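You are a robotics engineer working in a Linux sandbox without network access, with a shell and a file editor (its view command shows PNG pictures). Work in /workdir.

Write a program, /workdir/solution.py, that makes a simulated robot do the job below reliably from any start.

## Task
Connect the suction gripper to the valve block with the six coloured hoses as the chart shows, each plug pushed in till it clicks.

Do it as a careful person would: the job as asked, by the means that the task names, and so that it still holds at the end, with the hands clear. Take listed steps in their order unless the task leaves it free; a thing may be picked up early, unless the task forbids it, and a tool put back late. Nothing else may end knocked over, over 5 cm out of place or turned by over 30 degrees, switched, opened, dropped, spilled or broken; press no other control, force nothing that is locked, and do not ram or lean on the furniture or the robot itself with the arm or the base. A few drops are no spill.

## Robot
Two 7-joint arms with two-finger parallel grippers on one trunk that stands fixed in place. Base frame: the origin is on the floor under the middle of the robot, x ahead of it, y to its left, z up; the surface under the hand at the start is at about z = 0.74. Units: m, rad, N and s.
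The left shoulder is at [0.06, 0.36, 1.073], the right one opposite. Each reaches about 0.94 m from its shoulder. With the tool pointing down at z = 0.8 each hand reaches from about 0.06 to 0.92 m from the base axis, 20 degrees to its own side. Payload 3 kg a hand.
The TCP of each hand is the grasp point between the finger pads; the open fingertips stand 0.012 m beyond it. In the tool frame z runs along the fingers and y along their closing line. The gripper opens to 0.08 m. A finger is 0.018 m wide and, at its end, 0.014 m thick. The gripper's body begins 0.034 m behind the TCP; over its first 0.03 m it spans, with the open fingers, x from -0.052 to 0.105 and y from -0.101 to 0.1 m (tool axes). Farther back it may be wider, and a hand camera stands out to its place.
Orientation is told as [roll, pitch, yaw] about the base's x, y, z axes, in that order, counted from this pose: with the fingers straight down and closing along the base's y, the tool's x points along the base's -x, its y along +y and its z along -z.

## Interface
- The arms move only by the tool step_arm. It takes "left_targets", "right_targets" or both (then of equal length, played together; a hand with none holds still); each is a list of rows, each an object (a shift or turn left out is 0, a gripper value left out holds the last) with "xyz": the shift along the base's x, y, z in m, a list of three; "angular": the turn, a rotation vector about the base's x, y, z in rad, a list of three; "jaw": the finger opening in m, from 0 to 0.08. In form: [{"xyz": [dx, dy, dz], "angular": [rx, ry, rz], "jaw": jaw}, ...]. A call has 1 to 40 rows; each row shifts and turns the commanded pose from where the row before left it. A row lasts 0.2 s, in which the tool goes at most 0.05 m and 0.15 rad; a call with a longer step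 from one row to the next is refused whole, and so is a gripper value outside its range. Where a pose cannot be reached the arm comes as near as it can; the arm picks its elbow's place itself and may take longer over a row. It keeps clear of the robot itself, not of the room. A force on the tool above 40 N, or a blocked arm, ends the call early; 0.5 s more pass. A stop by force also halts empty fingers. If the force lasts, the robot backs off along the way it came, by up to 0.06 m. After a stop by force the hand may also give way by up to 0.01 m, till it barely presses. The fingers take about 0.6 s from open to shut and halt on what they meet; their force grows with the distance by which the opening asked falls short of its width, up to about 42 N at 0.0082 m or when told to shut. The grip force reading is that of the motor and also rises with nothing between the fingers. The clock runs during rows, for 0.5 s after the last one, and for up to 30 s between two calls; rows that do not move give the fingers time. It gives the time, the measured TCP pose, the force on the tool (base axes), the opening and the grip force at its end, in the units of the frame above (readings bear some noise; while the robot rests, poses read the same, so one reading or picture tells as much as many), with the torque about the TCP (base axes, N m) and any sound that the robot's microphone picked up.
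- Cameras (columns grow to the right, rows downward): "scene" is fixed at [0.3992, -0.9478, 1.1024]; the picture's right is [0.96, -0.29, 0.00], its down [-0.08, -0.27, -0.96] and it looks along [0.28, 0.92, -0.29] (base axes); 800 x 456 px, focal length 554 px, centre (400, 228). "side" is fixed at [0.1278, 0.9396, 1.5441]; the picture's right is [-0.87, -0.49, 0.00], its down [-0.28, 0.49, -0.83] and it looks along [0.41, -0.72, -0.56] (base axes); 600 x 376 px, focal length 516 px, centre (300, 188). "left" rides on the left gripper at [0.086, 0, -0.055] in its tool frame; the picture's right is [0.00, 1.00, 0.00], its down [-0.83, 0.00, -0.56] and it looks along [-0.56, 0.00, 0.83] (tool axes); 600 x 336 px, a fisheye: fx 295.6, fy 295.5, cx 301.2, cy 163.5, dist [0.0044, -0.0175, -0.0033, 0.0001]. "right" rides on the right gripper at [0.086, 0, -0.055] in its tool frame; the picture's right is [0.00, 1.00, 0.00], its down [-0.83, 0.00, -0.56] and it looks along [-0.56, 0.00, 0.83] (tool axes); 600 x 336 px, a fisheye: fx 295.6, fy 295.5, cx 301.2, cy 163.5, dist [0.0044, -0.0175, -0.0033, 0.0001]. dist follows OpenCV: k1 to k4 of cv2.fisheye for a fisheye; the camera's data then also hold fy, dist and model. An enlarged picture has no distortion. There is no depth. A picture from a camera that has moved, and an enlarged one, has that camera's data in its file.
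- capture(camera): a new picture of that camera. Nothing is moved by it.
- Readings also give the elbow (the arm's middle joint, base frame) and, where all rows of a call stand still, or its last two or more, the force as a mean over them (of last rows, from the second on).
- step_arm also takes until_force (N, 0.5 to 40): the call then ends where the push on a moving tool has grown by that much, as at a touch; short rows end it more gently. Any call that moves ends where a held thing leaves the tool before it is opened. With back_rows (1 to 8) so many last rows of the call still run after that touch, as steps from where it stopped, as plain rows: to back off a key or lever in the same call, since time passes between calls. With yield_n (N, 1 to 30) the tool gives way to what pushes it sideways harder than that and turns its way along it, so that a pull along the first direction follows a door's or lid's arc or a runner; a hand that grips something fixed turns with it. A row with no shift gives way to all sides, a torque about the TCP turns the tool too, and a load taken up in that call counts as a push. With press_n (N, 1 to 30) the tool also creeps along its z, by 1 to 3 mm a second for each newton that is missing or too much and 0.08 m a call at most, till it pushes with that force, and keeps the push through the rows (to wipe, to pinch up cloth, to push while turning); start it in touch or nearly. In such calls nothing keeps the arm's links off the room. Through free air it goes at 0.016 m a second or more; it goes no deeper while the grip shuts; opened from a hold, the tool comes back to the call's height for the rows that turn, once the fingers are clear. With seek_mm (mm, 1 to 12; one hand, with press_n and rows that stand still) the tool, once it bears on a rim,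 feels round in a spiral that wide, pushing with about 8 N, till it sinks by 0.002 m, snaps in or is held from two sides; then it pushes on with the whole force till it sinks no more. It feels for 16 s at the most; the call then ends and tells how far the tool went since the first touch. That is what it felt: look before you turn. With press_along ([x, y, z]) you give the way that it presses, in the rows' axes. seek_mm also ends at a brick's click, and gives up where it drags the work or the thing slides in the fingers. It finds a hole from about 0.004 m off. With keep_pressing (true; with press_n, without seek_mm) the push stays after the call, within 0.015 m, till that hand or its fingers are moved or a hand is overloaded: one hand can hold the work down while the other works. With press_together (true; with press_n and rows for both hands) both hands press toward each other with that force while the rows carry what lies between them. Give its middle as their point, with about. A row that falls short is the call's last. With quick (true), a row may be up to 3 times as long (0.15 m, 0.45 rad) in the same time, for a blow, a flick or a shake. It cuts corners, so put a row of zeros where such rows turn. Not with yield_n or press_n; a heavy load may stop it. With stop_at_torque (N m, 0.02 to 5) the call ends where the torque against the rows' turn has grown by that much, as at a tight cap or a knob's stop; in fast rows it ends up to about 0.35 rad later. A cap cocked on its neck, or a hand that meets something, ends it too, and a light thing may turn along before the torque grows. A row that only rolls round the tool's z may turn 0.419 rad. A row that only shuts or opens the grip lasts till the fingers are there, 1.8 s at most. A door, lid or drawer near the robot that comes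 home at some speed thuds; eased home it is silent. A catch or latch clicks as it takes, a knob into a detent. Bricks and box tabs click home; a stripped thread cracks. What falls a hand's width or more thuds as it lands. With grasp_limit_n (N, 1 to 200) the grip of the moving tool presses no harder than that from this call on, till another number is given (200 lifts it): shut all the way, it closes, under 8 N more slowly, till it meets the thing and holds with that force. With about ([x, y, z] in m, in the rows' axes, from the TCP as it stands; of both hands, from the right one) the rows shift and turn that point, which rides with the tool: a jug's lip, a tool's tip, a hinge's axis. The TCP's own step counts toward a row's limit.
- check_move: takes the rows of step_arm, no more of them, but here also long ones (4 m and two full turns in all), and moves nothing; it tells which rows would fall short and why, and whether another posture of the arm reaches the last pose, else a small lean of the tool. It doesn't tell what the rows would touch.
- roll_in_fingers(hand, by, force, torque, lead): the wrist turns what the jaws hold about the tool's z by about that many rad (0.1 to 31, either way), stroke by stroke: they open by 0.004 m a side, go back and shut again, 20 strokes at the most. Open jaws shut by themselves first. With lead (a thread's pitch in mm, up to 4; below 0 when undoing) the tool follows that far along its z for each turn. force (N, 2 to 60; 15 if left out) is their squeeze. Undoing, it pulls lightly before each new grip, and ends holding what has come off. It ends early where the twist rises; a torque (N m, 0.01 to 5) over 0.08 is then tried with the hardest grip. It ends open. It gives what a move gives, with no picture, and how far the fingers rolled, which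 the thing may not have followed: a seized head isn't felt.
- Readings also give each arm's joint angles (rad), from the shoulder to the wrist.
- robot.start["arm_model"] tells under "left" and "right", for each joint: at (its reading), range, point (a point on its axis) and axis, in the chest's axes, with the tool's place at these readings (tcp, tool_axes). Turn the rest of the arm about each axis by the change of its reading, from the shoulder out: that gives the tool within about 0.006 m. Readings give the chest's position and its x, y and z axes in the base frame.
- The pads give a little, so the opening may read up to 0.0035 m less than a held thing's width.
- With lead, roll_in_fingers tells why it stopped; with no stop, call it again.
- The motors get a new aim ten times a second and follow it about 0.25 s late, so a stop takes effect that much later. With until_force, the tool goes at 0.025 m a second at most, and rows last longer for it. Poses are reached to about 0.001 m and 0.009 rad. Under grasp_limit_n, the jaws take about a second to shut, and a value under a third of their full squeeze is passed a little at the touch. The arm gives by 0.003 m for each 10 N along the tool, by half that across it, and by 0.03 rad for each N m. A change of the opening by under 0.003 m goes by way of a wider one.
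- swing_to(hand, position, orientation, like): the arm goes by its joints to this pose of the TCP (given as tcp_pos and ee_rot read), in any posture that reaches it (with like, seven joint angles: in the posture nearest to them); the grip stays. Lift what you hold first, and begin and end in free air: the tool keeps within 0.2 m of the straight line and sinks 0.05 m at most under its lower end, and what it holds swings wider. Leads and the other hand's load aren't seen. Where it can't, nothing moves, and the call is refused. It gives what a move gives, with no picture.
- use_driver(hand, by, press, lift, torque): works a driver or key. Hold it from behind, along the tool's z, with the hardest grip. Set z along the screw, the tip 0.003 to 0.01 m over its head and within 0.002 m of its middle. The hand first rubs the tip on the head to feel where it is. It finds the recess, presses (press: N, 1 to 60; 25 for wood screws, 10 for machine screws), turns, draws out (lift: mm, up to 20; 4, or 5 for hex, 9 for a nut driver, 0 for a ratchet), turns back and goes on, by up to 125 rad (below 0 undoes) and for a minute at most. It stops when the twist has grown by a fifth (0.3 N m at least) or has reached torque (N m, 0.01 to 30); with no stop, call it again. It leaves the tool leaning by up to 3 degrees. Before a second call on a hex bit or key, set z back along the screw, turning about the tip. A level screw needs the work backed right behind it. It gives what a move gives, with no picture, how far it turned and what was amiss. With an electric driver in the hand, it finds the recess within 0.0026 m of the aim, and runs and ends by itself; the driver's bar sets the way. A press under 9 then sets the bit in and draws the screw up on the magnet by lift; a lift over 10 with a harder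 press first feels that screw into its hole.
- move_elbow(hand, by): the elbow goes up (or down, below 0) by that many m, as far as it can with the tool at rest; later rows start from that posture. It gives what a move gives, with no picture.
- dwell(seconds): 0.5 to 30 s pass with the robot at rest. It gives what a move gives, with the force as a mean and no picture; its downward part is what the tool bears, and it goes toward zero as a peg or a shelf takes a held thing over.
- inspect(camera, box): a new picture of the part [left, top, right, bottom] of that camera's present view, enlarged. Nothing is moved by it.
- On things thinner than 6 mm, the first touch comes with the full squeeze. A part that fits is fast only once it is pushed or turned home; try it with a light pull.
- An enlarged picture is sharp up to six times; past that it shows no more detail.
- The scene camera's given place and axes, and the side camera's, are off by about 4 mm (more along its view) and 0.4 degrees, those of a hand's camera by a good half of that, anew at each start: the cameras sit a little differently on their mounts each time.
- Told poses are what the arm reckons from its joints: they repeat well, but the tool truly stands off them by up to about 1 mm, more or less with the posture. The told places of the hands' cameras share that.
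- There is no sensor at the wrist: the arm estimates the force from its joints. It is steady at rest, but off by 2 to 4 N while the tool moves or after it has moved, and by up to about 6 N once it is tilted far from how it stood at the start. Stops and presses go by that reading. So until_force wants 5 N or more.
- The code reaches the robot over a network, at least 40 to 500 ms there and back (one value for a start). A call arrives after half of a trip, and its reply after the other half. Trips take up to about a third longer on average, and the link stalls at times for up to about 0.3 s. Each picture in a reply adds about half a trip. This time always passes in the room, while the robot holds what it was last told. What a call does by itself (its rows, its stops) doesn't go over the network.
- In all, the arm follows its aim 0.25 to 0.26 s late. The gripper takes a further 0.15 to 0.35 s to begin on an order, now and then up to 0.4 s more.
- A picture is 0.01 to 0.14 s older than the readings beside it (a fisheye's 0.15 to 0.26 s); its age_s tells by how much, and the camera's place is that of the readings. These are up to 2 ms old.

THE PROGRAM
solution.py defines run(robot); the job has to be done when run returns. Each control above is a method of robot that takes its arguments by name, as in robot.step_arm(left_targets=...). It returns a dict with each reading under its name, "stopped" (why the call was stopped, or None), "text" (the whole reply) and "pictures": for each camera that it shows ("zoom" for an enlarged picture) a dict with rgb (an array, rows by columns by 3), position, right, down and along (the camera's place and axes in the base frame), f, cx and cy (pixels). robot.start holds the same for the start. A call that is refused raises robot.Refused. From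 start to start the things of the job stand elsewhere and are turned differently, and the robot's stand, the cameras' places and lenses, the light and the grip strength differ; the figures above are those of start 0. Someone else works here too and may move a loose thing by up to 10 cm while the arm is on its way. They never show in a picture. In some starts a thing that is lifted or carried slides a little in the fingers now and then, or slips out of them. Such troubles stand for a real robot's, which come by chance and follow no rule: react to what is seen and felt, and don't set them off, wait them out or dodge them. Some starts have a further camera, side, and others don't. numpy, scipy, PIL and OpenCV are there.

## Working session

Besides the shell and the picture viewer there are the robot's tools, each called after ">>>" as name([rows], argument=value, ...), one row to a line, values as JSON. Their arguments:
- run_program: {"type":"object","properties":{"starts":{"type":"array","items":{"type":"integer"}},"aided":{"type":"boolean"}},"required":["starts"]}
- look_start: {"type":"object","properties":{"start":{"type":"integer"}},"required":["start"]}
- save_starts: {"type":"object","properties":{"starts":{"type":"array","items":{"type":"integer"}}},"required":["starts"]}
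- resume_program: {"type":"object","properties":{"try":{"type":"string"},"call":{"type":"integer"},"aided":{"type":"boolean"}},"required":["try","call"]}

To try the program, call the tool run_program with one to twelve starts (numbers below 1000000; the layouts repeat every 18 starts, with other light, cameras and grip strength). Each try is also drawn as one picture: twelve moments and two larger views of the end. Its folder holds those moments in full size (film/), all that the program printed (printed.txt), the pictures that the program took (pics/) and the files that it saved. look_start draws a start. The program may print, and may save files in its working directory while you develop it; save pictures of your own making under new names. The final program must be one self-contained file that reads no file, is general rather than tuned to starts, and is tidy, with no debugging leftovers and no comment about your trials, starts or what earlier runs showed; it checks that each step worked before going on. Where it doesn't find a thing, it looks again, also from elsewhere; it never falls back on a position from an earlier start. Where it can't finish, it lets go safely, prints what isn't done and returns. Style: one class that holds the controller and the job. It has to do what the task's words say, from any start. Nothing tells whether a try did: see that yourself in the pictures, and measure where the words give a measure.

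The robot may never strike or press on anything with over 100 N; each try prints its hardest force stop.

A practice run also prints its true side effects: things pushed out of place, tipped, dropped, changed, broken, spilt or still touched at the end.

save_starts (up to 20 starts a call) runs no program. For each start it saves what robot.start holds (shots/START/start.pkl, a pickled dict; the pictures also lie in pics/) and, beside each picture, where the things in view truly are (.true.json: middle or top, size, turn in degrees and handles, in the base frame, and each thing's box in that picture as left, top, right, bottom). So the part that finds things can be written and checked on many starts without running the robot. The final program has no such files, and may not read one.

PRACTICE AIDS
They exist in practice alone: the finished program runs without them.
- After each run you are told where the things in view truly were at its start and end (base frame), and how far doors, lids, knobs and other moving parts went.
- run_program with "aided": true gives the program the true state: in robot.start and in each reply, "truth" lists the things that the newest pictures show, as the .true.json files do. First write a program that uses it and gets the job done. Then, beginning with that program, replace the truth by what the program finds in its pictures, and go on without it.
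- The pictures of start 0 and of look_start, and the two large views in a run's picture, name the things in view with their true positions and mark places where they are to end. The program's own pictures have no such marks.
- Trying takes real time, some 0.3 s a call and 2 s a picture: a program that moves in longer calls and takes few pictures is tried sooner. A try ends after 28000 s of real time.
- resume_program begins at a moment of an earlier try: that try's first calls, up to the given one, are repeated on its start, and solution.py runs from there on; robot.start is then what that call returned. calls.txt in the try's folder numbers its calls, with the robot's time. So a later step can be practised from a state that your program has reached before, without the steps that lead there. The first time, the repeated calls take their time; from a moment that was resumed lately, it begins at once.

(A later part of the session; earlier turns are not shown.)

```bash
cd /workdir && wc -l src/*.py && cat src/a_geom.py
```

```text
  200 src/a_geom.py
  444 src/b_vision.py
  239 src/c_plan.py
  480 src/d_job.py
   85 src/z_dev.py
 1448 total
"""Connects the suction gripper to the valve block with six hoses, as the chart shows.

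The hand cameras find the ports, read the chart and map the hoses. Each hose is taken by its
plugs, one in each hand, and each plug is pushed in till it clicks. A plug that the hand cannot
get at is first drawn or carried by its hose to a free place on the table.

A pose is [x, y, z, yaw, tilt, lean]. At yaw 0 the hand camera looks along the base's x; tilt
tips the hand back toward its camera, and lean tips it toward one of its fingers.
"""
import contextlib
import functools
import itertools
from types import SimpleNamespace as Record

import cv2
import numpy as np
from scipy import ndimage
from scipy.optimize import linear_sum_assignment, minimize
from scipy.spatial import cKDTree
from scipy.spatial.transform import Rotation

HANDS = ("left", "right")
SIDE = {"left": 1.0, "right": -1.0}
OTHER = {"left": "right", "right": "left"}
HUES = {"red": 1.0, "orange": 22.0, "yellow": 53.0, "green": 133.0, "blue": 220.0}
COLOURS = (*HUES, "black")
LETTERS = "ABCDEF"

# Sizes of the work, in m.
TABLE = 0.74
PLUG_RADIUS = 0.007
PLUG_HALF = 0.0235
HOSE_RADIUS = 0.0025
HOSE_LENGTH = 0.58
PORT_HEIGHT = 0.035
PORT_PITCH = 0.038
RING_RADIUS = 0.0075
SEATED = 0.011  # from a port's ring to the middle of a plug that has clicked home
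CHART_SIZE = (0.42, 0.297)
CHART_LEAN = np.radians(30)
BAR_LENGTH, BAR_PITCH, BAR_WIDTH, LOWEST_BAR, LETTER_COLUMN = 0.233, 0.0304, 0.021, 0.065, 0.142

# Sizes of the robot, in m.
FINGERTIP, FINGER_HALF_WIDTH, FINGER_THICKNESS = 0.012, 0.009, 0.014
WRIST_BACK, WRIST_ASIDE, WRIST_REACH, WRIST_SPACING = 0.207, 0.088, 0.713, 0.27
PAD_SPACING = 0.092  # between the middles of the open pads
PAD_MIDDLE = np.array([0.0, 0.0392, 0.0966])  # where a true hand camera sees them, in its axes
CAMERA_AXES = np.array([[0.0, 1.0, 0.0], [-0.83, 0.0, -0.56], [-0.56, 0.0, 0.83]])  # in the tool frame
TOOL_DOWN = np.diag([-1.0, 1.0, -1.0])

GRIP_BACK = 0.009  # a plug is gripped this far behind its middle, to be pushed in
NOSE = 0.014  # or this far before it, to be pulled out of a corner
DEEP, SHALLOW = 0.0008, 0.0045  # the fingertips' height in a plug's grip; a shallow one passes over hoses
DRAWN_SPAN = 0.595  # on the table, from a plug that is drawn by its hose to the hand that draws it
# A hand's distance from the far plug, and its height, as it lays down a hose that hangs from it.
UNREELING = np.array([(0.055, 0.65), (0.07, 0.57), (0.2, 0.46), (0.36, 0.31), (0.5, 0.18), (0.59, 0.095)])
HOVER = 0.06  # the last look before a grip is taken from this far above it
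STANDOFF = 0.021  # a plug is pushed in from this far before its seat
DRAWING_HEIGHT = TABLE + 0.095
TRAVEL_HEIGHT = TABLE + 0.15
SURVEY_HEIGHT = TABLE + 0.295
UP = np.array([0.0, 0.0, 1.0])


# ---------------------------------------------------------------------------- geometry

def unit(angle):
    """The direction in the table's plane that has this angle to the base's x."""
    return np.stack([np.cos(angle), np.sin(angle)], -1)


def ahead(angle):
    """The same as unit, with a z."""
    return np.array([np.cos(angle), np.sin(angle), 0.0])


def distance(one, other):
    """The distance between two places or poses, as seen from above."""
    return np.linalg.norm(one[:2] - other[:2])


def bearing(vector):
    return np.arctan2(vector[..., 1], vector[..., 0])


def wrap(angle, middle=0.0):
    """The same angle, within half a turn of middle."""
    return (angle - middle + np.pi) % (2 * np.pi) - np.pi + middle


def make_pose(place, yaw=0.0, tilt=0.0, lean=0.0):
    return np.array([*place, yaw, tilt, lean], float)


def shifted(pose, by):
    return pose + np.array([*by, 0.0, 0.0, 0.0])


def at_height(pose, z):
    return shifted(pose, UP * (z - pose[2]))


def tool_axes(pose):
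    return Rotation.from_euler("ZYX", pose[3:] * [1, -1, 1]).as_matrix() @ TOOL_DOWN


def lattice(*spans, step=0.012):
    """Points that fill a box, given as a (low, high) span for each axis."""
    ticks = [np.linspace(low, high, int(np.ceil(abs(high - low) / step)) + 1) for low, high in spans]
    return np.stack(np.meshgrid(*ticks, indexing="ij"), -1).reshape(-1, len(spans))


@functools.lru_cache
def hand_parts(jaw):
    """The two fingers, the body, the camera, the box opposite it and the wrist, as points in the tool frame."""
    finger = np.vstack([lattice((-0.009, 0.009), (0.0, FINGER_THICKNESS), (-0.008, FINGERTIP)),
                        lattice((-0.011, 0.011), (0.0, 0.026), (-0.034, -0.034))]) + [0, jaw / 2, 0]
    body = np.vstack([lattice((-0.022, 0.022), (-0.102, 0.102), (-0.034, -0.034)),
                      lattice((-0.031, 0.031), (-0.103, 0.103), (-0.1, -0.06), step=0.03)])
    camera = lattice((0.072, 0.105), (-0.02, 0.02), (-0.085, -0.048), step=0.02)
    box = lattice((-0.052, -0.033), (-0.019, 0.019), (-0.084, -0.047), step=0.02)
    wrist = lattice((-0.05, 0.05), (-0.05, 0.05), (-0.26, -0.12), step=0.1)
    return [finger, finger * [1, -1, 1], body, camera, box, wrist]


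def carried(pose, points):
    """Where points of the tool frame lie with the tool at this pose."""
    return pose[:3] + points @ tool_axes(pose).T


def hand_points(pose, jaw=0.03):
    return carried(pose, np.vstack(hand_parts(round(jaw, 3))))


def hands_apart(poses):
    """Whether the left hand lies wholly to the left of the right one, with room for the forearms."""
    if len(poses) < 2:
        return True
    left, right = (hand_points(poses[hand])[:, 1] for hand in HANDS)
    wrists = [carried(poses[hand], -WRIST_BACK * UP)[1] for hand in HANDS]
    return left.min() > right.max() + 0.04 and wrists[0] - wrists[1] > WRIST_SPACING


def make_box(origin, axes, *spans):
    """A solid that covers the given spans along the rows of axes, counted from origin."""
    low, high = np.array(spans, float).T
    return Record(middle=origin + (low + high) / 2 @ axes, axes=axes, half=(high - low) / 2)


def box_corners(box):
    return box.middle + np.array(list(itertools.product((-1, 1), repeat=3))) * box.half @ box.axes


def gap_to(points, boxes):
    """The least distance from the points to any of the boxes; below 0 inside one."""
    return min((np.abs((points - box.middle) @ box.axes.T) - box.half).max(-1).min() for box in boxes)


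def level_axes(yaw):
    """Rows: ahead, to the left, up."""
    return np.array([ahead(yaw), ahead(yaw + np.pi / 2), UP])


def port_places(row):
    """The six ports of a row that has its middle at [x, y, yaw], from left to right."""
    return [row[0], row[1], TABLE + PORT_HEIGHT] + np.outer(PORT_PITCH * (2.5 - np.arange(6)), ahead(row[2] + np.pi / 2))


def block_solids(row, suction):
    """The body of a block, with the suction gripper's cups or with the valve block's valves and feet."""
    body, cups = ((0.0, 0.075), (-0.127, 0.127), (0.0, 0.071)), ((0.031, 0.07), (-0.113, 0.113), (0.0, 0.103))
    valves, feet = ((0.024, 0.07), (-0.111, 0.111), (0.0, 0.093)), ((0.02, 0.06), (-0.147, 0.147), (0.0, 0.012))
    return [make_box(np.array([row[0], row[1], TABLE]), level_axes(row[2]), *spans)
            for spans in ((body, cups) if suction else (body, valves, feet))]


def chart_points(chart, across, up):
    """Points on the face of a chart that stands at [x, y, yaw]; across runs to its right."""
    x, y, yaw = np.moveaxis(np.asarray(chart), -1, 0)[..., None]
    back = up * np.sin(CHART_LEAN)
    return np.stack(np.broadcast_arrays(x + across * np.sin(yaw) + back * np.cos(yaw),
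                                        y - across * np.cos(yaw) + back * np.sin(yaw),
                                        TABLE + up * np.cos(CHART_LEAN)), -1)


def chart_solid(chart):
    foot, right, top = chart_points(chart, np.array([0.0, 1.0, 0.0]), np.array([0.0, 0.0, 1.0]))
    axes = np.array([right - foot, top - foot, np.cross(top - foot, right - foot)])
    return make_box(foot, axes, (-CHART_SIZE[0] / 2, CHART_SIZE[0] / 2), (0.0, CHART_SIZE[1]), (0.0, 0.02))


def polish(score, guess, scale):
    """The values near guess with the highest score; scale is the size of the first steps."""
    size = len(guess)
    found = minimize(lambda step: -score(guess + step * scale), np.zeros(size), method="Nelder-Mead",
                     options={"initial_simplex": np.vstack([np.zeros(size), np.eye(size)]),
                              "xatol": 0.03, "fatol": 1e-4, "maxfev": 70 * size})
    return guess + found.x * scale, -found.fun
```

```bash
cd /workdir && cat src/c_plan.py
```

```text
# ---------------------------------------------------------------------------- grips

def within_reach(site, hand, pose, margin):
    axis = tool_axes(pose)[:, 2]
    arm = pose[:3] - WRIST_BACK * axis - site.shoulders[hand]
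    along = arm @ axis
    aside = np.linalg.norm(arm - along * axis) - WRIST_ASIDE
    turn = np.degrees(SIDE[hand] * (pose[3] - bearing(arm)))
    return np.hypot(along, aside) < WRIST_REACH - margin and -195 < turn < 131


def possible(site, hand, pose, jaw=0.03, margin=0.004):
    """Whether a hand reaches a pose and keeps clear of the blocks and the chart there."""
    return within_reach(site, hand, pose, min(margin, 0.008)) and gap_to(hand_points(pose, jaw), site.solids) > margin


def drawn_in(site, hand, pose, most=0.3):
    """The pose, brought as much nearer to the robot as is needed for it to be possible."""
    nearer = [shifted(pose, [-back, 0, 0]) for back in np.arange(0, most, 0.01)]
    return next((pose for pose in nearer if possible(site, hand, pose, margin=0.01)), nearer[-1])


def port_of(site, hand, colour):
    return port_places(site.rows[hand])[site.ports[hand][colour]]


def behind_blocks(site, place):
    return place[0] > site.face + 0.05


def grip_pose(spot, yaw, tilt, lean=0.0):
    """The pose that points at a spot on a plug or hose, with the fingertips spot.lift over the table."""
    pose = make_pose([*spot.place, TABLE + spot.radius], yaw, tilt, lean)
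    axis, lowest = tool_axes(pose)[:, 2], hand_points(pose, spot.jaw)[:, 2].min()
    return shifted(pose, axis * (TABLE + spot.lift - lowest) / axis[2])


def seat_pose(site, hand, colour, pose):
    """Where a hand stands when the plug that it took from the table at this pose has clicked home."""
    yaw = site.rows[hand][2]
    seat = make_pose(port_of(site, hand, colour) - (SEATED + GRIP_BACK) * ahead(yaw), yaw, pose[4])
    axis = tool_axes(seat)[:, 2]
    return shifted(seat, axis * (pose[2] - TABLE - PLUG_RADIUS) / axis[2])


def ready_pose(site, hand, colour, spot):
    """A pose that takes a plug at this spot so that it can be pushed in as it is held, or None."""
    for skew, tilt in itertools.product(spot.skews, (0.1,) if spot.lift == SHALLOW else (0.26, 0.38, 0.15)):
        pose = grip_pose(spot, wrap(spot.heading, SIDE[hand] * np.pi / 2) + skew, tilt)
        if (possible(site, hand, pose, spot.jaw, spot.margin) and not behind_blocks(site, spot.place)
                and possible(site, hand, seat_pose(site, hand, colour, pose), margin=0)):
            return pose
    return None


def carrying_poses(site, hand, spot):
    """The poses that take a hose or plug at this spot, with the camera on either side."""
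    tilts = (0.0, 0.2, -0.2, -0.5, -0.8) if spot.radius == PLUG_RADIUS else (0.0, 0.2, -0.2)
    leans = (0.0, 0.12, -0.12, 0.22, -0.22) if spot.lift == DEEP and behind_blocks(site, spot.place) else (0.0,)
    for yaw in wrap(spot.heading, SIDE[hand] * np.pi / 2) - SIDE[hand] * np.array([0.0, np.pi]):
        poses = (grip_pose(spot, yaw + skew, tilt, lean) for skew, lean, tilt in itertools.product(spot.skews, leans, tilts))
        yield from itertools.islice((pose for pose in poses if possible(site, hand, pose, spot.jaw, spot.margin)), 1)


def hose_places(end, most):
    """Places on a hose up to most from its plug, with the heading and the length to the plug's middle."""
    slacks = end.slack + TRACE_STEP * np.arange(len(end.course))
    usable = (slacks > PLUG_HALF + 0.014) & (slacks < most)
    return end.course[usable], bearing(-np.gradient(end.course, axis=0))[usable], slacks[usable]


def finger_spots(site, view, colour, places, headings, slacks, radius, lift):
    """Those of the places where fingers can come down round a thing of this radius, each with its cost.

    A close map is taken at its word; a far one leaves more margin to the blocks, and less to other hoses.
    A place where a grip has failed costs more, and wants more margin."""
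    if not len(places):
        return

    def values(layer, *spans):
        return look_up(view, layer, local_points(places, headings, lattice(*spans, step=0.003)))

    close = view.step < 0.001
    loops = np.max([0 * view.things, *(view.strands[name] for name, _ in site.seated if name != colour)], 0)
    things = view.bulky if lift == SHALLOW else np.maximum(view.things, cv2.dilate(loops, disc(0.003 / view.step)))
    own = np.maximum(view.layers[colour], view.layers["brass"] * (slacks[0] < PLUG_HALF))
    shown = values(cv2.dilate(own, disc(0.0015 / view.step)), (-0.007, 0.007), (0, 0)).min(1) > 0.45
    crossed = values(loops, (-0.008, 0.024), (-0.011, 0.011)).max(1) > 0.55
    spares = side_room(view, things, places, headings, radius) + 1.5 * view.step - FINGER_THICKNESS
    roomy = spares.min(1) > (-0.005 if lift == SHALLOW else 0.001 if close else -0.001)
    for k in np.flatnonzero(shown & roomy & (look_up(view, view.inland, places) > 0.008)):
        gaps = np.clip(spares[k] / 2, 0.0018, 0.006)
        cost = 0.5 * ramp(spares[k], 0.007, 0.002).max() + 2.0 * ramp(spares[k], 0.002, -0.005).max()
        misses = sum(name == colour and distance(place, places[k]) < 0.015 for name, place in site.misses)
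        yield Record(index=k, place=places[k] + (gaps[0] - gaps[1]) / 2 * unit(headings[k] + np.pi / 2),
                     heading=headings[k], jaw=2 * radius + gaps.sum(), radius=radius, lift=lift, slack=slacks[k],
                     margin=(0.001 if close else 0.005) + 0.004 * misses, skews=(0.0, 0.12, -0.12) if close else (0.0,),
                     cost=cost + 0.3 * (lift == SHALLOW) + 1.5 * crossed[k] + 1.5 * misses)


def find_grips(site, hand, view, end, most_slack=0.4):
    """The ways in which a hand can take one end of a hose, the best first.

    slack is the length of hose from the fingers to the plug's middle, and heading the way to it.
    With a ready grip the plug can be pushed in; any other only serves to lay the plug elsewhere."""
    spots = list(finger_spots(site, view, end.colour, *hose_places(end, most_slack), HOSE_RADIUS, 0.0))
    for lift, slack in itertools.product((DEEP, SHALLOW), (GRIP_BACK, -NOSE)) if end.plug else ():
        place = end.plug.middle - slack * unit(end.plug.heading)
        spots += finger_spots(site, view, end.colour, place[None], [end.plug.heading], [slack], PLUG_RADIUS, lift)
    grips = []
    for spot in spots:
        ready = ready_pose(site, hand, end.colour, spot) if spot.slack == GRIP_BACK else None
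        for pose in [ready] if ready is not None else carrying_poses(site, hand, spot):
            grip = Record(**vars(spot), colour=end.colour, pose=pose, ready=ready is not None)
            grip.cost += 0.0 if grip.ready else 1.6 + 9 * abs(spot.slack) + 0.5 * np.abs(pose[4:]).sum()
            grips.append(grip)
    return sorted(grips, key=lambda grip: grip.cost)


def choose_grips(site, view, ends, busy):
    """The best grip on these ends beside a busy hand's pose, by hand; both plugs, if both are easy."""
    offers = [(hand, grip) for hand, end in ends.items() for grip in find_grips(site, hand, view, end, 0.25 if busy else 0.4)]
    grips, poses = {}, dict(busy)
    for hand, grip in sorted(offers, key=lambda offer: offer[1].cost):
        if hand not in poses and grip.cost < (1.2 if grips else 7.0) and hands_apart({**poses, hand: grip.pose}):
            grips[hand], poses[hand] = grip, grip.pose
    return grips


# ---------------------------------------------------------------------------- moving a plug by its hose

def plan_drawing(site, hand, view, end, pose):
    """Where a hand that stands at pose draws the hose, so that the other can take this end; and the cost.

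    Where no good place is seen, the end is drawn to the middle of the table."""
    farthest = np.array([np.clip(pose[0], site.face - 0.17, site.face - 0.07), site.middle + SIDE[hand] * 0.61])
    goals = [(farthest, SIDE[hand] * np.pi / 2, 3.0)] if SIDE[hand] * (farthest[1] - pose[1]) > 0.02 else []
    if end:
        places, headings, slacks = hose_places(end, 0.5)
        pulls = bearing(farthest - places)
        headings = pulls + np.pi + wrap(headings - pulls - np.pi) / 2
        costs = np.full(len(places), 3.0)
        for lift in DEEP, SHALLOW:
            for spot in finger_spots(site, view, end.colour, places, headings, slacks, PLUG_RADIUS, lift):
                if spot.cost < costs[spot.index] and ready_pose(site, OTHER[hand], end.colour, spot) is not None:
                    costs[spot.index] = spot.cost
        costs = np.maximum(costs, ndimage.gaussian_filter1d(costs, 2.5, mode="nearest")) + 0.5 * slacks
        span = max(DRAWN_SPAN, (distance(pose, end.place) - GRIP_BACK) * (pose[2] > TABLE + 0.05))
        goals += [(place + span * unit(pull), pull, cost) for place, pull, cost in zip(places, pulls, costs) if cost < 2.5]
    for place, pull, cost in sorted(goals, key=lambda goal: goal[2]):
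        goal = make_pose([*place, DRAWING_HEIGHT], wrap(pull, SIDE[hand] * np.pi / 2), pose[4])
        if abs(place[1] - site.middle) < 0.635 and possible(site, hand, goal):
            return goal, 0.8 + cost
    return None, np.inf


def free_spots(site, hand, view, grip, wanted, turns):
    """Places and headings at which a hand can take a plug anew, the roomiest and handiest first.

    wanted is the best distance from the middle of the table, and turns are outward from the base's x."""
    others = np.max([layer for name, layer in view.layers.items() if name not in (grip.colour, "brass")], 0)
    taken = cv2.morphologyEx((others > 0.55).astype(np.uint8), cv2.MORPH_OPEN, np.ones((2, 2), np.uint8)) > 0
    room = ndimage.distance_transform_edt(~taken & view.seen) * view.step
    places = lattice((site.face - 0.22, site.face + 0.02), (site.middle - 0.62, site.middle + 0.62), step=0.02)
    outward = SIDE[hand] * (places[:, 1] - site.middle)
    need = 0.035 + 0.12 * grip.slack
    spots = []
    for turn in np.radians(turns):
        heading = SIDE[hand] * turn
        along = local_points(places, heading, lattice((-0.04, 0.02), (0, 0), step=0.02))
        inland = look_up(view, view.inland, along).min(1)
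        scores = (3 * np.minimum(look_up(view, room, along).min(1) / need, 1) - 0.3 * abs(turn - np.pi / 2)
                  - 1.5 * np.abs(outward - wanted) - 3 * np.abs(places[:, 0] - site.face + 0.13) - ramp(inland, 0.12, 0.05))
        inside = (inland > need + 0.015) & (outward > -0.08)
        spots += [(score, place, heading) for score, place in zip(scores[inside], places[inside])]
    return [Record(place=place, heading=heading, jaw=0.03, radius=PLUG_RADIUS, lift=DEEP, skews=(0.0,), margin=0.6 * need)
            for _, place, heading in sorted(spots, key=lambda spot: -spot[0])]


def turned_yaw(hand, grip, heading):
    """The yaw at which a hand holds its end of the hose so that the plug points along heading."""
    return grip.pose[3] + heading - wrap(grip.heading, SIDE[hand] * np.pi / 2)


def laying_path(hand, grip, spot):
    """Waypoints that let a plug down at a spot and lay its hose straight behind it, up to the fingers."""
    back = -ahead(spot.heading) * grip.slack
    foot = np.array([*spot.place, grip.pose[2]])
    arc = [foot + back * np.cos(angle) + UP * (grip.slack * np.sin(angle) + 0.02) for angle in (0.9, 0.6, 0.3, 0.0)]
    top = [*arc[0][:2], np.clip(TABLE + grip.slack + 0.05, DRAWING_HEIGHT, TABLE + 0.32)]
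    return [make_pose(point, turned_yaw(hand, grip, spot.heading), grip.pose[4]) for point in [top, *arc]]


def following_path(site, hand, grip, path, span):
    """Waypoints for a hand that holds the same hose, span along it from the hand that goes by path."""
    yaw = turned_yaw(hand, grip, SIDE[hand] * np.pi / 2)
    x = np.clip(path[-1][0], site.face - 0.18, site.face - 0.12)
    places = [[x, pose[1] + SIDE[hand] * 0.92 * span, max(pose[2], TABLE + 0.08)] for pose in path]
    return [drawn_in(site, hand, make_pose(place, yaw, grip.pose[4]), 0.08) for place in places]


def plan_laying(site, hand, view, held, pose):
    """The paths by which a hand that stands at pose lays its plug where it can take it anew, or None."""
    grip, other = held[hand], OTHER[hand]
    wanted = np.clip(SIDE[hand] * (pose[1] - site.middle) + grip.slack, 0.38, 0.52)
    rest = HOSE_LENGTH + 2 * PLUG_HALF - grip.slack
    tether = port_of(site, other, grip.colour) if (grip.colour, other) in site.seated else None
    for spot in free_spots(site, hand, view, grip, wanted, (90, 65, 115, 35, 0)):
        paths = {hand: laying_path(hand, grip, spot)}
        if tether is not None and max(np.linalg.norm(pose[:3] - tether) for pose in paths[hand]) > rest - 0.1:
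            continue
        if ready_pose(site, hand, grip.colour, spot) is None:
            continue
        if held[other]:
            paths[other] = following_path(site, other, held[other], paths[hand], rest - held[other].slack)
        if (all(possible(site, name, pose) for name, path in paths.items() for pose in path)
                and all(hands_apart(dict(zip(paths, leg))) for leg in zip(*paths.values()))):
            return paths
    return None


def plan_relaying(site, hand, view, grip, pose):
    """Waypoints from pose that draw a hose out sideways, lift all of it and lay it for the other hand; or None."""
    side, yaw = SIDE[hand], turned_yaw(hand, grip, SIDE[hand] * np.pi / 2)

    def station(x, y, height):
        ease = max(height - 0.1, 0)  # a high hand reaches farther when it is turned and leant toward the robot
        return make_pose([x, y, TABLE + height], yaw - 0.6 * side * ease, grip.pose[4], -np.sin(yaw) * ease)

    for spot in free_spots(site, OTHER[hand], view, grip, 0.0, (90,)):
        laying = [station(spot.place[0], spot.place[1] + side * span, height) for span, height in UNREELING]
        if (0.1 < site.face - spot.place[0] < 0.19 and all(possible(site, hand, point, margin=0.01) for point in laying)
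                and ready_pose(site, OTHER[hand], grip.colour, spot) is not None):
            lifting = [station(x, site.middle + side * out, height) for x, out, height
                       in ((pose[0], 0.6, 0.16), (pose[0], 0.6, 0.5), (spot.place[0], 0.5, UNREELING[0, 1]))]
            return [drawn_in(site, hand, point) for point in lifting] + laying
    return None
```

```bash
cd /workdir && cat src/d_job.py
```

```text
# ---------------------------------------------------------------------------- the job

class Setback(Exception):
    """A step that did not work out; the job goes on from what is then seen."""


class HoseJob:
    def __init__(self, robot):
        self.robot = robot
        self.reply = robot.start
        self.heard = ""
        self.pose = {hand: np.zeros(6) for hand in HANDS}
        self.axes = {}
        for hand in HANDS:
            self.take_reading(hand)
        chest, chest_axes = np.array(self.reply["chest position"]), np.array(self.reply["chest axes"])
        shoulders = {hand: chest + self.reply["arm_model"][hand]["point"][0] @ chest_axes for hand in HANDS}
        self.site = Record(shoulders=shoulders, rows={}, ports={}, solids=[], misses=[], seated=set(),
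                           face=0.78, middle=0.0)
        self.camera_error = {hand: np.zeros(3) for hand in HANDS}
        self.held = {hand: None for hand in HANDS}
        self.failures = dict.fromkeys(COLOURS, 0)
        self.table_view = None

    # ------------------------------------------------------------------------ moving

    def take_reading(self, hand):
        """Counts further moves of a hand from its measured pose."""
        turn = Rotation.from_euler("xyz", self.reply[hand + "_ee_rot"])
        yaw, pitch, lean = turn.as_euler("ZYX")
        self.axes[hand] = turn.as_matrix() @ TOOL_DOWN
        self.pose[hand] = make_pose(self.reply[hand + "_tcp_pos"], wrap(yaw, self.pose[hand][3]), -pitch, lean)

    def row_to(self, hand, pose, jaw):
        axes = tool_axes(pose)
        row = {"xyz": (pose - self.pose[hand])[:3].tolist(),
               "angular": Rotation.from_matrix(axes @ self.axes[hand].T).as_rotvec().tolist()}
        self.pose[hand], self.axes[hand] = pose, axes
        return row if jaw is None else {**row, "jaw": float(jaw)}

    def step(self, rows, **options):
        """Sends rows to the hands; tells whether they got to the end. Raises if a hand lost its hold."""
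        try:
            self.reply = self.robot.step_arm(**{hand + "_targets": rows[hand] for hand in rows}, **options)
        except self.robot.Refused as refusal:
            for hand in rows:
                self.take_reading(hand)
            raise Setback(f"a move was refused ({refusal})") from refusal
        self.heard += " ".join(line for line in self.reply["text"].splitlines() if line.startswith("heard"))
        arrived = not self.reply["stopped"] and all(
            np.linalg.norm(self.pose[hand][:3] - self.reply[hand + "_tcp_pos"]) < 0.02 for hand in rows)
        for hand in () if arrived else rows:
            self.take_reading(hand)
        for hand, grip in self.held.items():
            if grip and self.reply[hand + "_width"] < 0.6 * grip.width:
                self.held[hand] = None
                self.set_jaw(hand, 0.02)
                raise Setback(f"the {grip.colour} hose slipped from the {hand} hand")
        return arrived

    def follow(self, paths, pace=0.035, jaws=None, **options):
        """Leads hands through their waypoints together, pace m a row, or up to a touch if that is asked."""
        legs = [dict(zip(paths, leg)) for leg in zip(*paths.values())]
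        while legs:
            rows, room = {hand: [] for hand in paths}, 40
            while legs:
                spans = np.array([goal - self.pose[hand] for hand, goal in legs[0].items()])
                count = min(39, int(np.ceil(max(np.linalg.norm(spans[:, :3], axis=1).max() / pace,
                                                np.linalg.norm(spans[:, 3:], axis=1).max() / 0.11))))
                room -= count + 1
                if room < 0:
                    break
                for hand, goal in legs.pop(0).items():
                    track = [*np.linspace(self.pose[hand], goal, count + 1)[1:], goal]
                    rows[hand] += [self.row_to(hand, pose, (jaws or {}).get(hand)) for pose in track]
            if not self.step(rows, **options) and "until_force" not in options:
                raise Setback(f"a move ended early ({self.reply['stopped'] or 'it fell short'})")

    def go(self, hand, *path, jaw=None, **options):
        self.follow({hand: path}, jaws={hand: jaw}, **options)

    def go_exactly(self, hand, pose, **options):
        """Goes to a pose in free air and makes up for what the readings then show to be missing."""
        self.go(hand, pose, **options)
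        self.take_reading(hand)
        if np.linalg.norm((self.pose[hand] - pose)[:3]) > 0.001 or np.abs(self.pose[hand] - pose)[3:].max() > 0.015:
            self.go(hand, pose)
        self.pose[hand], self.axes[hand] = pose, tool_axes(pose)

    def set_jaw(self, hand, jaw):
        self.step({hand: [{"jaw": float(jaw)}]})

    def travel(self, targets, **options):
        """Moves hands to these poses over the blocks; an empty hand that is in the way steps aside."""
        for hand in set(HANDS) - set(targets):
            if not self.held[hand] and not hands_apart({**self.pose, **targets}):
                targets = {**targets, hand: self.beside(hand, self.survey_pose(hand), targets[OTHER[hand]])}
        paths = {}
        for hand, target in targets.items():
            start, end = (at_height(pose, max(pose[2], TRAVEL_HEIGHT)) for pose in (self.pose[hand], target))
            midway = (start + end) / 2
            if any(gap_to(hand_points(pose), self.site.solids) < 0.01 for pose in np.linspace(start, end, 8)):
                midway[0] = min(midway[0], self.site.face - 0.2)
            paths[hand] = [start, midway, end, target]
        self.follow(paths, **options)

    def unwind(self, hand):
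        """Brings an arm whose joints have wound up back to its first posture, with the tool where it is."""
        first = self.robot.start[hand + "_joint angles"]
        if np.abs(np.subtract(self.reply[hand + "_joint angles"], first))[[0, 2, 4]].max() > 1.5:
            with contextlib.suppress(self.robot.Refused):
                self.reply = self.robot.swing_to(hand=hand, position=self.reply[hand + "_tcp_pos"],
                                                 orientation=self.reply[hand + "_ee_rot"], like=first)
                self.take_reading(hand)

    def beside(self, hand, pose, other):
        """The pose, moved outward till it is clear of the other hand."""
        while not hands_apart({hand: pose, OTHER[hand]: other}):
            pose = shifted(pose, [0, 0.02 * SIDE[hand], 0])
        return drawn_in(self.site, hand, pose)

    # ------------------------------------------------------------------------ looking

    def camera_axes(self, hand):
        return CAMERA_AXES @ self.axes[hand].T

    def look(self, hand, box=None):
        """A picture from a hand's camera, or an enlarged part of it, with the outlines of both hands."""
        reply = self.robot.inspect(camera=hand, box=box) if box else self.robot.capture(camera=hand)
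        picture = dict(reply["pictures"]["zoom" if box else hand])
        picture["position"] = picture["position"] + self.camera_error[hand] @ self.camera_axes(hand)
        outlines = {name: [carried(self.pose[name], part) for part in hand_parts(round(self.reply[name + "_width"], 3))]
                    for name in HANDS}
        picture["hands"] = outlines[hand][:2] + outlines[OTHER[hand]]
        return picture

    def survey_pose(self, hand, view=0):
        """Poses to look at the table from: the front, the ends of the blocks, and nearer the blocks."""
        back, out, yaw, tilt = [(0.274, 0.25, 0.0, 0.0), (-0.04, 0.36, -1.9, -0.1), (0.15, 0.42, 0.0, -0.2)][view % 3]
        site, side = self.site, SIDE[hand]
        return drawn_in(site, hand, make_pose([site.face - back, site.middle + side * out, SURVEY_HEIGHT], side * yaw, tilt))

    def look_from(self, poses):
        """A picture from each of these hands, with its fingers open and out of the way."""
        for hand in list(poses):
            if self.held[OTHER[hand]]:
                poses[hand] = self.beside(hand, poses[hand], self.pose[OTHER[hand]])
        self.travel(poses, jaws=dict.fromkeys(poses, 0.08))
        return {hand: self.look(hand) for hand in poses}

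    def map_of(self, pictures, x_span, y_span, step, height=TABLE + PLUG_RADIUS):
        return top_view(pictures, x_span, y_span, step, [box_corners(box) for box in self.site.solids], height)

    def survey(self, hands, views=(0,)):
        """A map of the table, from the cameras of these hands."""
        pictures = []
        for view in views:
            pictures += self.look_from({hand: self.survey_pose(hand, view) for hand in hands}).values()
            for hand in hands if view == 0 else ():
                self.unwind(hand)
        face, middle = self.site.face, self.site.middle
        return self.map_of(pictures, (face - 0.38, face + 0.2), (middle - 0.75, middle + 0.75), 0.0015)

    def port_view(self, hand):
        row = self.site.rows[hand]
        return make_pose(np.array([*row[:2], TRAVEL_HEIGHT]) - 0.06 * ahead(row[2]), row[2], 0.2)

    def find_blocks(self):
        """Finds the port rows, and which of the two blocks is the black suction gripper."""
        site, pictures = self.site, {hand: [self.reply["pictures"][hand]] for hand in HANDS}
        site.solids = [make_box(np.zeros(3), np.eye(3), (0.0, 2.0), (-1.0, 1.0), (0.0, TABLE))]
        for back, out in (0.27, 0.25), (0.2, 0.17), (0.32, 0.35):
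            far = self.look_from({hand: make_pose([site.face - back, SIDE[hand] * out, SURVEY_HEIGHT]) for hand in HANDS})
            site.rows = {hand: spot_ports(far[hand], (0.66, 0.95), sorted((0.0, SIDE[hand] * 0.45))) for hand in HANDS}
            if site.rows["left"][1] - site.rows["right"][1] < 0.28:
                continue
            near = self.look_from({hand: self.port_view(hand) for hand in HANDS})
            fits = {}
            for hand in HANDS:
                pictures[hand] += [far[hand], near[hand]]
                error = camera_error(pictures[hand])
                near[hand]["position"] = near[hand]["position"] + error @ camera_axes(near[hand])
                fits[hand] = (*fit_ports(near[hand], site.rows[hand]), error)
            if min(score for _, score, _ in fits.values()) > 0.3:
                break
        else:
            raise Setback("the two rows of ports were not found")
        for hand in HANDS:
            site.rows[hand], _, self.camera_error[hand] = fits[hand]
        suction = min(HANDS, key=lambda hand: block_shade(near[hand], site.rows[hand]))
        site.solids = [box for hand in HANDS for box in block_solids(site.rows[hand], hand == suction)]
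        site.face = min(row[0] for row in site.rows.values())
        site.middle = np.mean([row[1] for row in site.rows.values()])
        return suction

    def read_chart(self, suction):
        """Reads which two ports each hose joins; suction is the hand on the lettered block's side."""
        site = self.site
        spans = (site.face, site.face + 0.28), (site.middle - 0.36, site.middle + 0.36)
        for back, rise, aside in (0.15, 0.0, 0.0), (0.08, 0.03, 0.05), (0.2, 0.06, -0.06), (0.1, 0.06, -0.1):
            poses = {hand: make_pose([site.face - back, site.middle + SIDE[hand] * 0.17, SURVEY_HEIGHT + rise], 0, 0.4)
                     for hand in HANDS}
            chart = max((find_chart(picture, *spans) for picture in self.look_from(poses).values()), key=lambda fit: fit[2])[0]
            column = chart_points(chart, LETTER_COLUMN, BAR_HEIGHTS)
            y = column[:, 1].mean() + aside
            hand = "left" if y > 0 else "right"
            pose = make_pose([min(site.face - back, column[-1, 0] - 0.25), y, SURVEY_HEIGHT + rise], 0, 0.4)
            picture = self.look_from({hand: drawn_in(site, hand, pose)})[hand]
            chart, colours, clarity = find_chart(picture, chart[0] + np.array([-0.03, 0.03]), chart[1] + np.array([-0.04, 0.04]))
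            middle = project(picture, chart_points(chart, LETTER_COLUMN, BAR_HEIGHTS)).mean(0)
            left, top = np.clip(middle - 80, 0, np.array(picture["rgb"].shape[1::-1]) - 161).astype(int).tolist()
            letters, lead = read_letters(self.look(hand, [left, top, left + 160, top + 160]), chart)
            if clarity > 0.3 and lead > 0.08:
                site.solids.append(chart_solid(chart))
                site.ports = {OTHER[suction]: dict(zip(colours, range(6))), suction: dict(zip(colours, letters))}
                return
        raise Setback("the chart could not be read")

    def wanting(self, colour):
        """The hands that have neither taken nor plugged in their end of a hose."""
        return [hand for hand in HANDS if not self.held[hand] and (colour, hand) not in self.site.seated]

    def loose_ends(self, view, colour):
        """The ends of a hose that are neither held nor plugged in, each by the hand that is to take it."""
        hands = self.wanting(colour)
        if len(hands) == 2:
            ends = find_ends(view, colour)
            if len(ends) == 1:
                ends.append(far_end(colour, ends[0].course))
            return dict(zip(hands, sorted(ends, key=lambda end: -end.place[1])))
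        other = OTHER[hands[0]]
        if self.held[other]:
            return dict(zip(hands, find_ends(view, colour, [self.pose[other]])))
        port, yaw = port_of(self.site, other, colour), self.site.rows[other][2]
        return dict(zip(hands, find_ends(view, colour, [port]) or [
            far_end(colour, trace_hose(view, colour, port[:2] - 0.03 * unit(yaw), yaw + np.pi, HOSE_LENGTH))]))

    def look_closely(self, hand, grip):
        """The grip as it is best taken, by a picture from just above it; None if there is none near."""
        height = TABLE + grip.radius
        view = self.map_of([self.look(hand)], *(grip.place[:, None] + [-0.075, 0.075]), 0.0006, height)
        if grip.radius == PLUG_RADIUS:
            plugs = [plug for plug in view.plugs[grip.colour] if distance(plug.middle, grip.place) < 0.04]
            end = hose_end(view, grip.colour, plugs[0], 0.05) if plugs else None
        else:
            end = stretch_near(view, grip.colour, grip.place, grip.heading, grip.slack)
        grips = [near for near in (find_grips(self.site, hand, view, end) if end else [])
                 if abs(near.pose[3] - grip.pose[3]) < 0.8 and near.cost < grip.cost + 1.1
                 and hands_apart({**self.pose, hand: near.pose})]
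        return grips[0] if grips else None

    # ------------------------------------------------------------------------ handling

    def take(self, grips):
        """Takes these grips, without lifting; tells whether all hold. A hand that fails stays empty."""
        self.travel({hand: shifted(grip.pose, UP * HOVER) for hand, grip in grips.items()},
                    jaws={hand: grip.jaw for hand, grip in grips.items()})
        for hand, planned in grips.items():
            grip = self.look_closely(hand, planned)
            if not grip or not self.close_on(hand, grip):
                self.site.misses.append((planned.colour, (grip or planned).place))
        return all(self.held[hand] for hand in grips)

    def close_on(self, hand, grip):
        """Comes down round a plug or hose and shuts the fingers; tells whether they hold just that."""
        self.go(hand, shifted(grip.pose, UP * 0.04), jaw=grip.jaw)
        self.go_exactly(hand, shifted(grip.pose, UP * 0.02), pace=0.02)
        self.go(hand, grip.pose, pace=0.002, until_force=8)
        if self.reply[hand + "_tcp_pos"][2] < grip.pose[2] + 0.003:
            self.set_jaw(hand, 0.0)
            grip.width = self.reply[hand + "_width"]
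            if (0.01 if grip.ready else 0.001) < grip.width < 2 * grip.radius + 0.0003:
                grip.pose[2] = self.reply[hand + "_tcp_pos"][2]
                self.held[hand] = grip
                return True
            self.set_jaw(hand, grip.jaw)
        self.go(hand, shifted(self.pose[hand], UP * HOVER))
        return False

    def let_go(self, hand):
        grip, self.held[hand] = self.held[hand], None
        self.set_jaw(hand, 2 * grip.radius + 0.01)
        self.go(hand, at_height(self.pose[hand], TRAVEL_HEIGHT))

    def lifting_paths(self, hands, height):
        """Waypoints that lift a hose straight up, and then clear of the blocks."""
        raised = {hand: at_height(self.pose[hand], max(self.pose[hand][2], height)) for hand in hands}
        back = [min(0.0, self.site.face - 0.08 - min(pose[0] for pose in raised.values())), 0, 0]
        return {hand: [pose, shifted(pose, back)] for hand, pose in raised.items()}

    def draw(self, hand, pose):
        """Pulls the held hose along its length, so that its other plug trails over the table."""
        self.go(hand, at_height(self.pose[hand], DRAWING_HEIGHT), pose, pace=0.02)

    def relay(self, hand, view):
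        """Lifts the whole of the held hose and lays it in front of the blocks, keeping hold of it."""
        path = plan_relaying(self.site, hand, view, self.held[hand], self.pose[hand])
        if path:
            self.make_way(OTHER[hand])
            self.go(hand, at_height(self.pose[hand], max(self.pose[hand][2], DRAWING_HEIGHT)), *path, pace=0.025)

    def lay_out(self, hand):
        """Lays the hand's end of the hose at a free place, and lets go."""
        site, grip = self.site, self.held[hand]
        if behind_blocks(site, self.pose[hand]) and OTHER[hand] in self.wanting(grip.colour):
            self.relay(hand, self.table_view)
        laying = plan_laying(site, hand, self.table_view, self.held, self.pose[hand])
        if not laying:
            return self.lay_down(hand)
        paths = self.lifting_paths(laying, laying[hand][0][2])
        if len(laying) == 1:
            self.make_way(OTHER[hand])
        self.follow({name: paths[name] + laying[name] for name in laying}, pace=0.025)
        self.go(hand, at_height(self.pose[hand], grip.pose[2] + 0.003), pace=0.003, until_force=8)
        self.let_go(hand)

    def lay_down(self, hand):
        """Lays the hose down below the hand, or as near as there is room."""
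        place = self.held[hand].pose.copy()
        place[[0, 1, 3]] = max(self.pose[hand][0], self.site.face - 0.2), *self.pose[hand][[1, 3]]
        place = drawn_in(self.site, hand, shifted(place, UP * 0.003))
        self.travel({hand: shifted(place, UP * 0.03)}, pace=0.025)
        self.go(hand, place, pace=0.003, until_force=8)
        self.let_go(hand)

    def make_way(self, hand):
        self.travel({hand: drawn_in(self.site, hand, shifted(self.survey_pose(hand), [0, SIDE[hand] * 0.2, 0]))})

    def put_down(self):
        """Empties the hands over the table."""
        for hand in HANDS * 3:
            try:
                if self.held[hand] and self.held[OTHER[hand]]:
                    self.lay_down(hand)
                elif self.held[hand]:
                    self.lay_out(hand)
            except Setback:
                continue
        for hand in HANDS:
            if self.held[hand]:
                self.let_go(hand)

    def carry_to_ports(self, colour):
        """Brings the held plugs in front of their ports, high enough to clear the other plugs."""
        site, hands = self.site, [hand for hand in HANDS if self.held[hand]]
        before = {hand: at_height(shifted(seat_pose(site, hand, colour, self.held[hand].pose),
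                                          -STANDOFF * ahead(site.rows[hand][2])), TRAVEL_HEIGHT - 0.04) for hand in hands}
        if len(hands) == 2:
            before["right"] = self.beside("right", before["right"], before["left"])
        else:
            self.make_way(OTHER[hands[0]])
        self.follow({hand: path + [shifted(before[hand], [-0.02, 0, 0.04]), before[hand]]
                     for hand, path in self.lifting_paths(hands, TRAVEL_HEIGHT).items()}, pace=0.025)

    def push_in(self, hand, colour):
        """Pushes the held plug into its port till it clicks, feeling for the hole if need be; lets go."""
        seat = seat_pose(self.site, hand, colour, self.held[hand].pose)
        along = ahead(seat[3])
        before = shifted(seat, -STANDOFF * along)
        self.go(hand, at_height(before, self.pose[hand][2]), shifted(before, UP * 0.02), pace=0.025)
        clicks = self.heard.count("snap")
        for seek in 6, 11:
            self.go_exactly(hand, before, pace=0.012)
            self.go(hand, shifted(seat, 0.01 * along), pace=0.002, until_force=23)
            if self.heard.count("snap") == clicks:
                self.step({hand: [{}] * 3}, press_n=22, seek_mm=seek, press_along=along.tolist())
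                self.take_reading(hand)
            if self.heard.count("snap") > clicks:
                self.site.seated.add((colour, hand))
                return self.let_go(hand)
            self.go(hand, shifted(self.pose[hand], -((self.pose[hand] - before)[:3] @ along) * along), pace=0.01)
        self.held[hand].ready = False
        raise Setback(f"the {colour} plug in the {hand} hand did not click")

    def plug_in(self, colour):
        """Pushes in the held plugs, the one with the less certain grip first."""
        self.carry_to_ports(colour)
        for hand in sorted((hand for hand in HANDS if self.held[hand]), key=lambda hand: -self.held[hand].cost):
            self.push_in(hand, colour)
            if self.held[OTHER[hand]]:
                self.make_way(hand)

    def connect(self, colour, ends):
        """Gets each loose plug of a hose into a hand, and pushes them in."""
        view, draws, idle = self.table_view, 0, 0
        for _ in range(20):
            busy = {hand: self.pose[hand] for hand in HANDS if self.held[hand]}
            unready = [hand for hand in busy if not self.held[hand].ready]
            try:
                if unready:
                    view = None
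                    self.lay_out(unready[0])
                    continue
                if not self.wanting(colour):
                    return self.plug_in(colour)
                if not view:
                    view = self.survey(self.wanting(colour), views=(0, 2) if idle % 2 else (0,))
                    ends = self.loose_ends(view, colour)
                ends = {hand: end for hand, end in ends.items() if hand not in busy}
                grips = choose_grips(self.site, view, ends, busy)
                goal, cost = None, np.inf
                if busy:
                    (holder, pose), = busy.items()
                    goal, cost = plan_drawing(self.site, holder, view, ends.get(OTHER[holder]), pose)
                if draws < 4 + idle and cost < min((grip.cost for grip in grips.values()), default=np.inf):
                    view, draws = None, draws + 1
                    self.draw(holder, goal)
                elif not grips:
                    idle += 1
                    if busy and idle % 2 == 0:
                        self.relay(holder, view)
                    view = None
                elif not self.take(grips):
                    view = None
            except Setback as setback:
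                print(f"Trying again: {setback}.")
                view = None
            if idle > (4 if busy else 1):
                break
        raise Setback(f"the plugs of the {colour} hose could not be got at")

    # ------------------------------------------------------------------------ the whole

    def unfinished(self):
        return [colour for colour in COLOURS if any((colour, hand) not in self.site.seated for hand in HANDS)]

    def next_hose(self):
        """The hose to do next, and its loose ends: one that lies on top, near the blocks or the table's edge."""
        for views in (0,), (0, 1), (0, 2):
            self.table_view = view = self.survey(HANDS, views)
            found = {colour: self.loose_ends(view, colour) for colour in self.unfinished()}
            costs = {}
            for colour, ends in found.items():
                grips = choose_grips(self.site, view, ends, {})
                if grips:
                    first = max(ends.values(), key=lambda end: end.trust)
                    at_edge = look_up(view, view.inland, first.course).min() < 0.02
                    depth = self.site.face - np.percentile(first.course[:, 0], [50, 100]).mean()
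                    costs[colour] = (0.3 * sum(grips[hand].cost if hand in grips else 1.5 for hand in ends) + 30 * depth
                                     + 0.8 * len(lying_on(view, first) & set(found)) + 2.5 * self.failures[colour] - 4.0 * at_edge)
            if costs and (all(found.values()) or len(views) > 1):
                colour = min(costs, key=costs.get)
                return colour, found[colour]
        self.site.misses.clear()
        raise Setback("no loose hose was found that can be taken")

    def check_ports(self):
        """Looks at all ports, and takes those off the list that don't show their plug pushed home."""
        self.heard = ""
        pictures = self.look_from({hand: self.port_view(hand) for hand in HANDS})
        for hand, picture in pictures.items():
            shown = port_colours(picture, self.site.rows[hand], 0.018)
            self.site.seated -= {(colour, hand) for colour, port in self.site.ports[hand].items() if shown[colour][port] < 0.3}

    def run(self):
        try:
            self.read_chart(self.find_blocks())
        except Setback as setback:
            return print(f"No hose is connected: {setback}.")
        setbacks = 0
        while self.unfinished() and setbacks < 14:
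            colour = None
            try:
                colour, ends = self.next_hose()
                self.connect(colour, ends)
                if not self.unfinished() or "pop" in self.heard:
                    self.check_ports()
            except Setback as setback:
                print(f"Trying again: {setback}.")
                setbacks += 1 if colour else 5
                if colour:
                    self.failures[colour] += 1
                self.put_down()
        self.travel({hand: self.survey_pose(hand) for hand in HANDS})
        left = self.unfinished()
        print("Not connected: " + ", ".join(left) + "." if left else "All six hoses are connected.")


def run(robot):
    HoseJob(robot).run()
```

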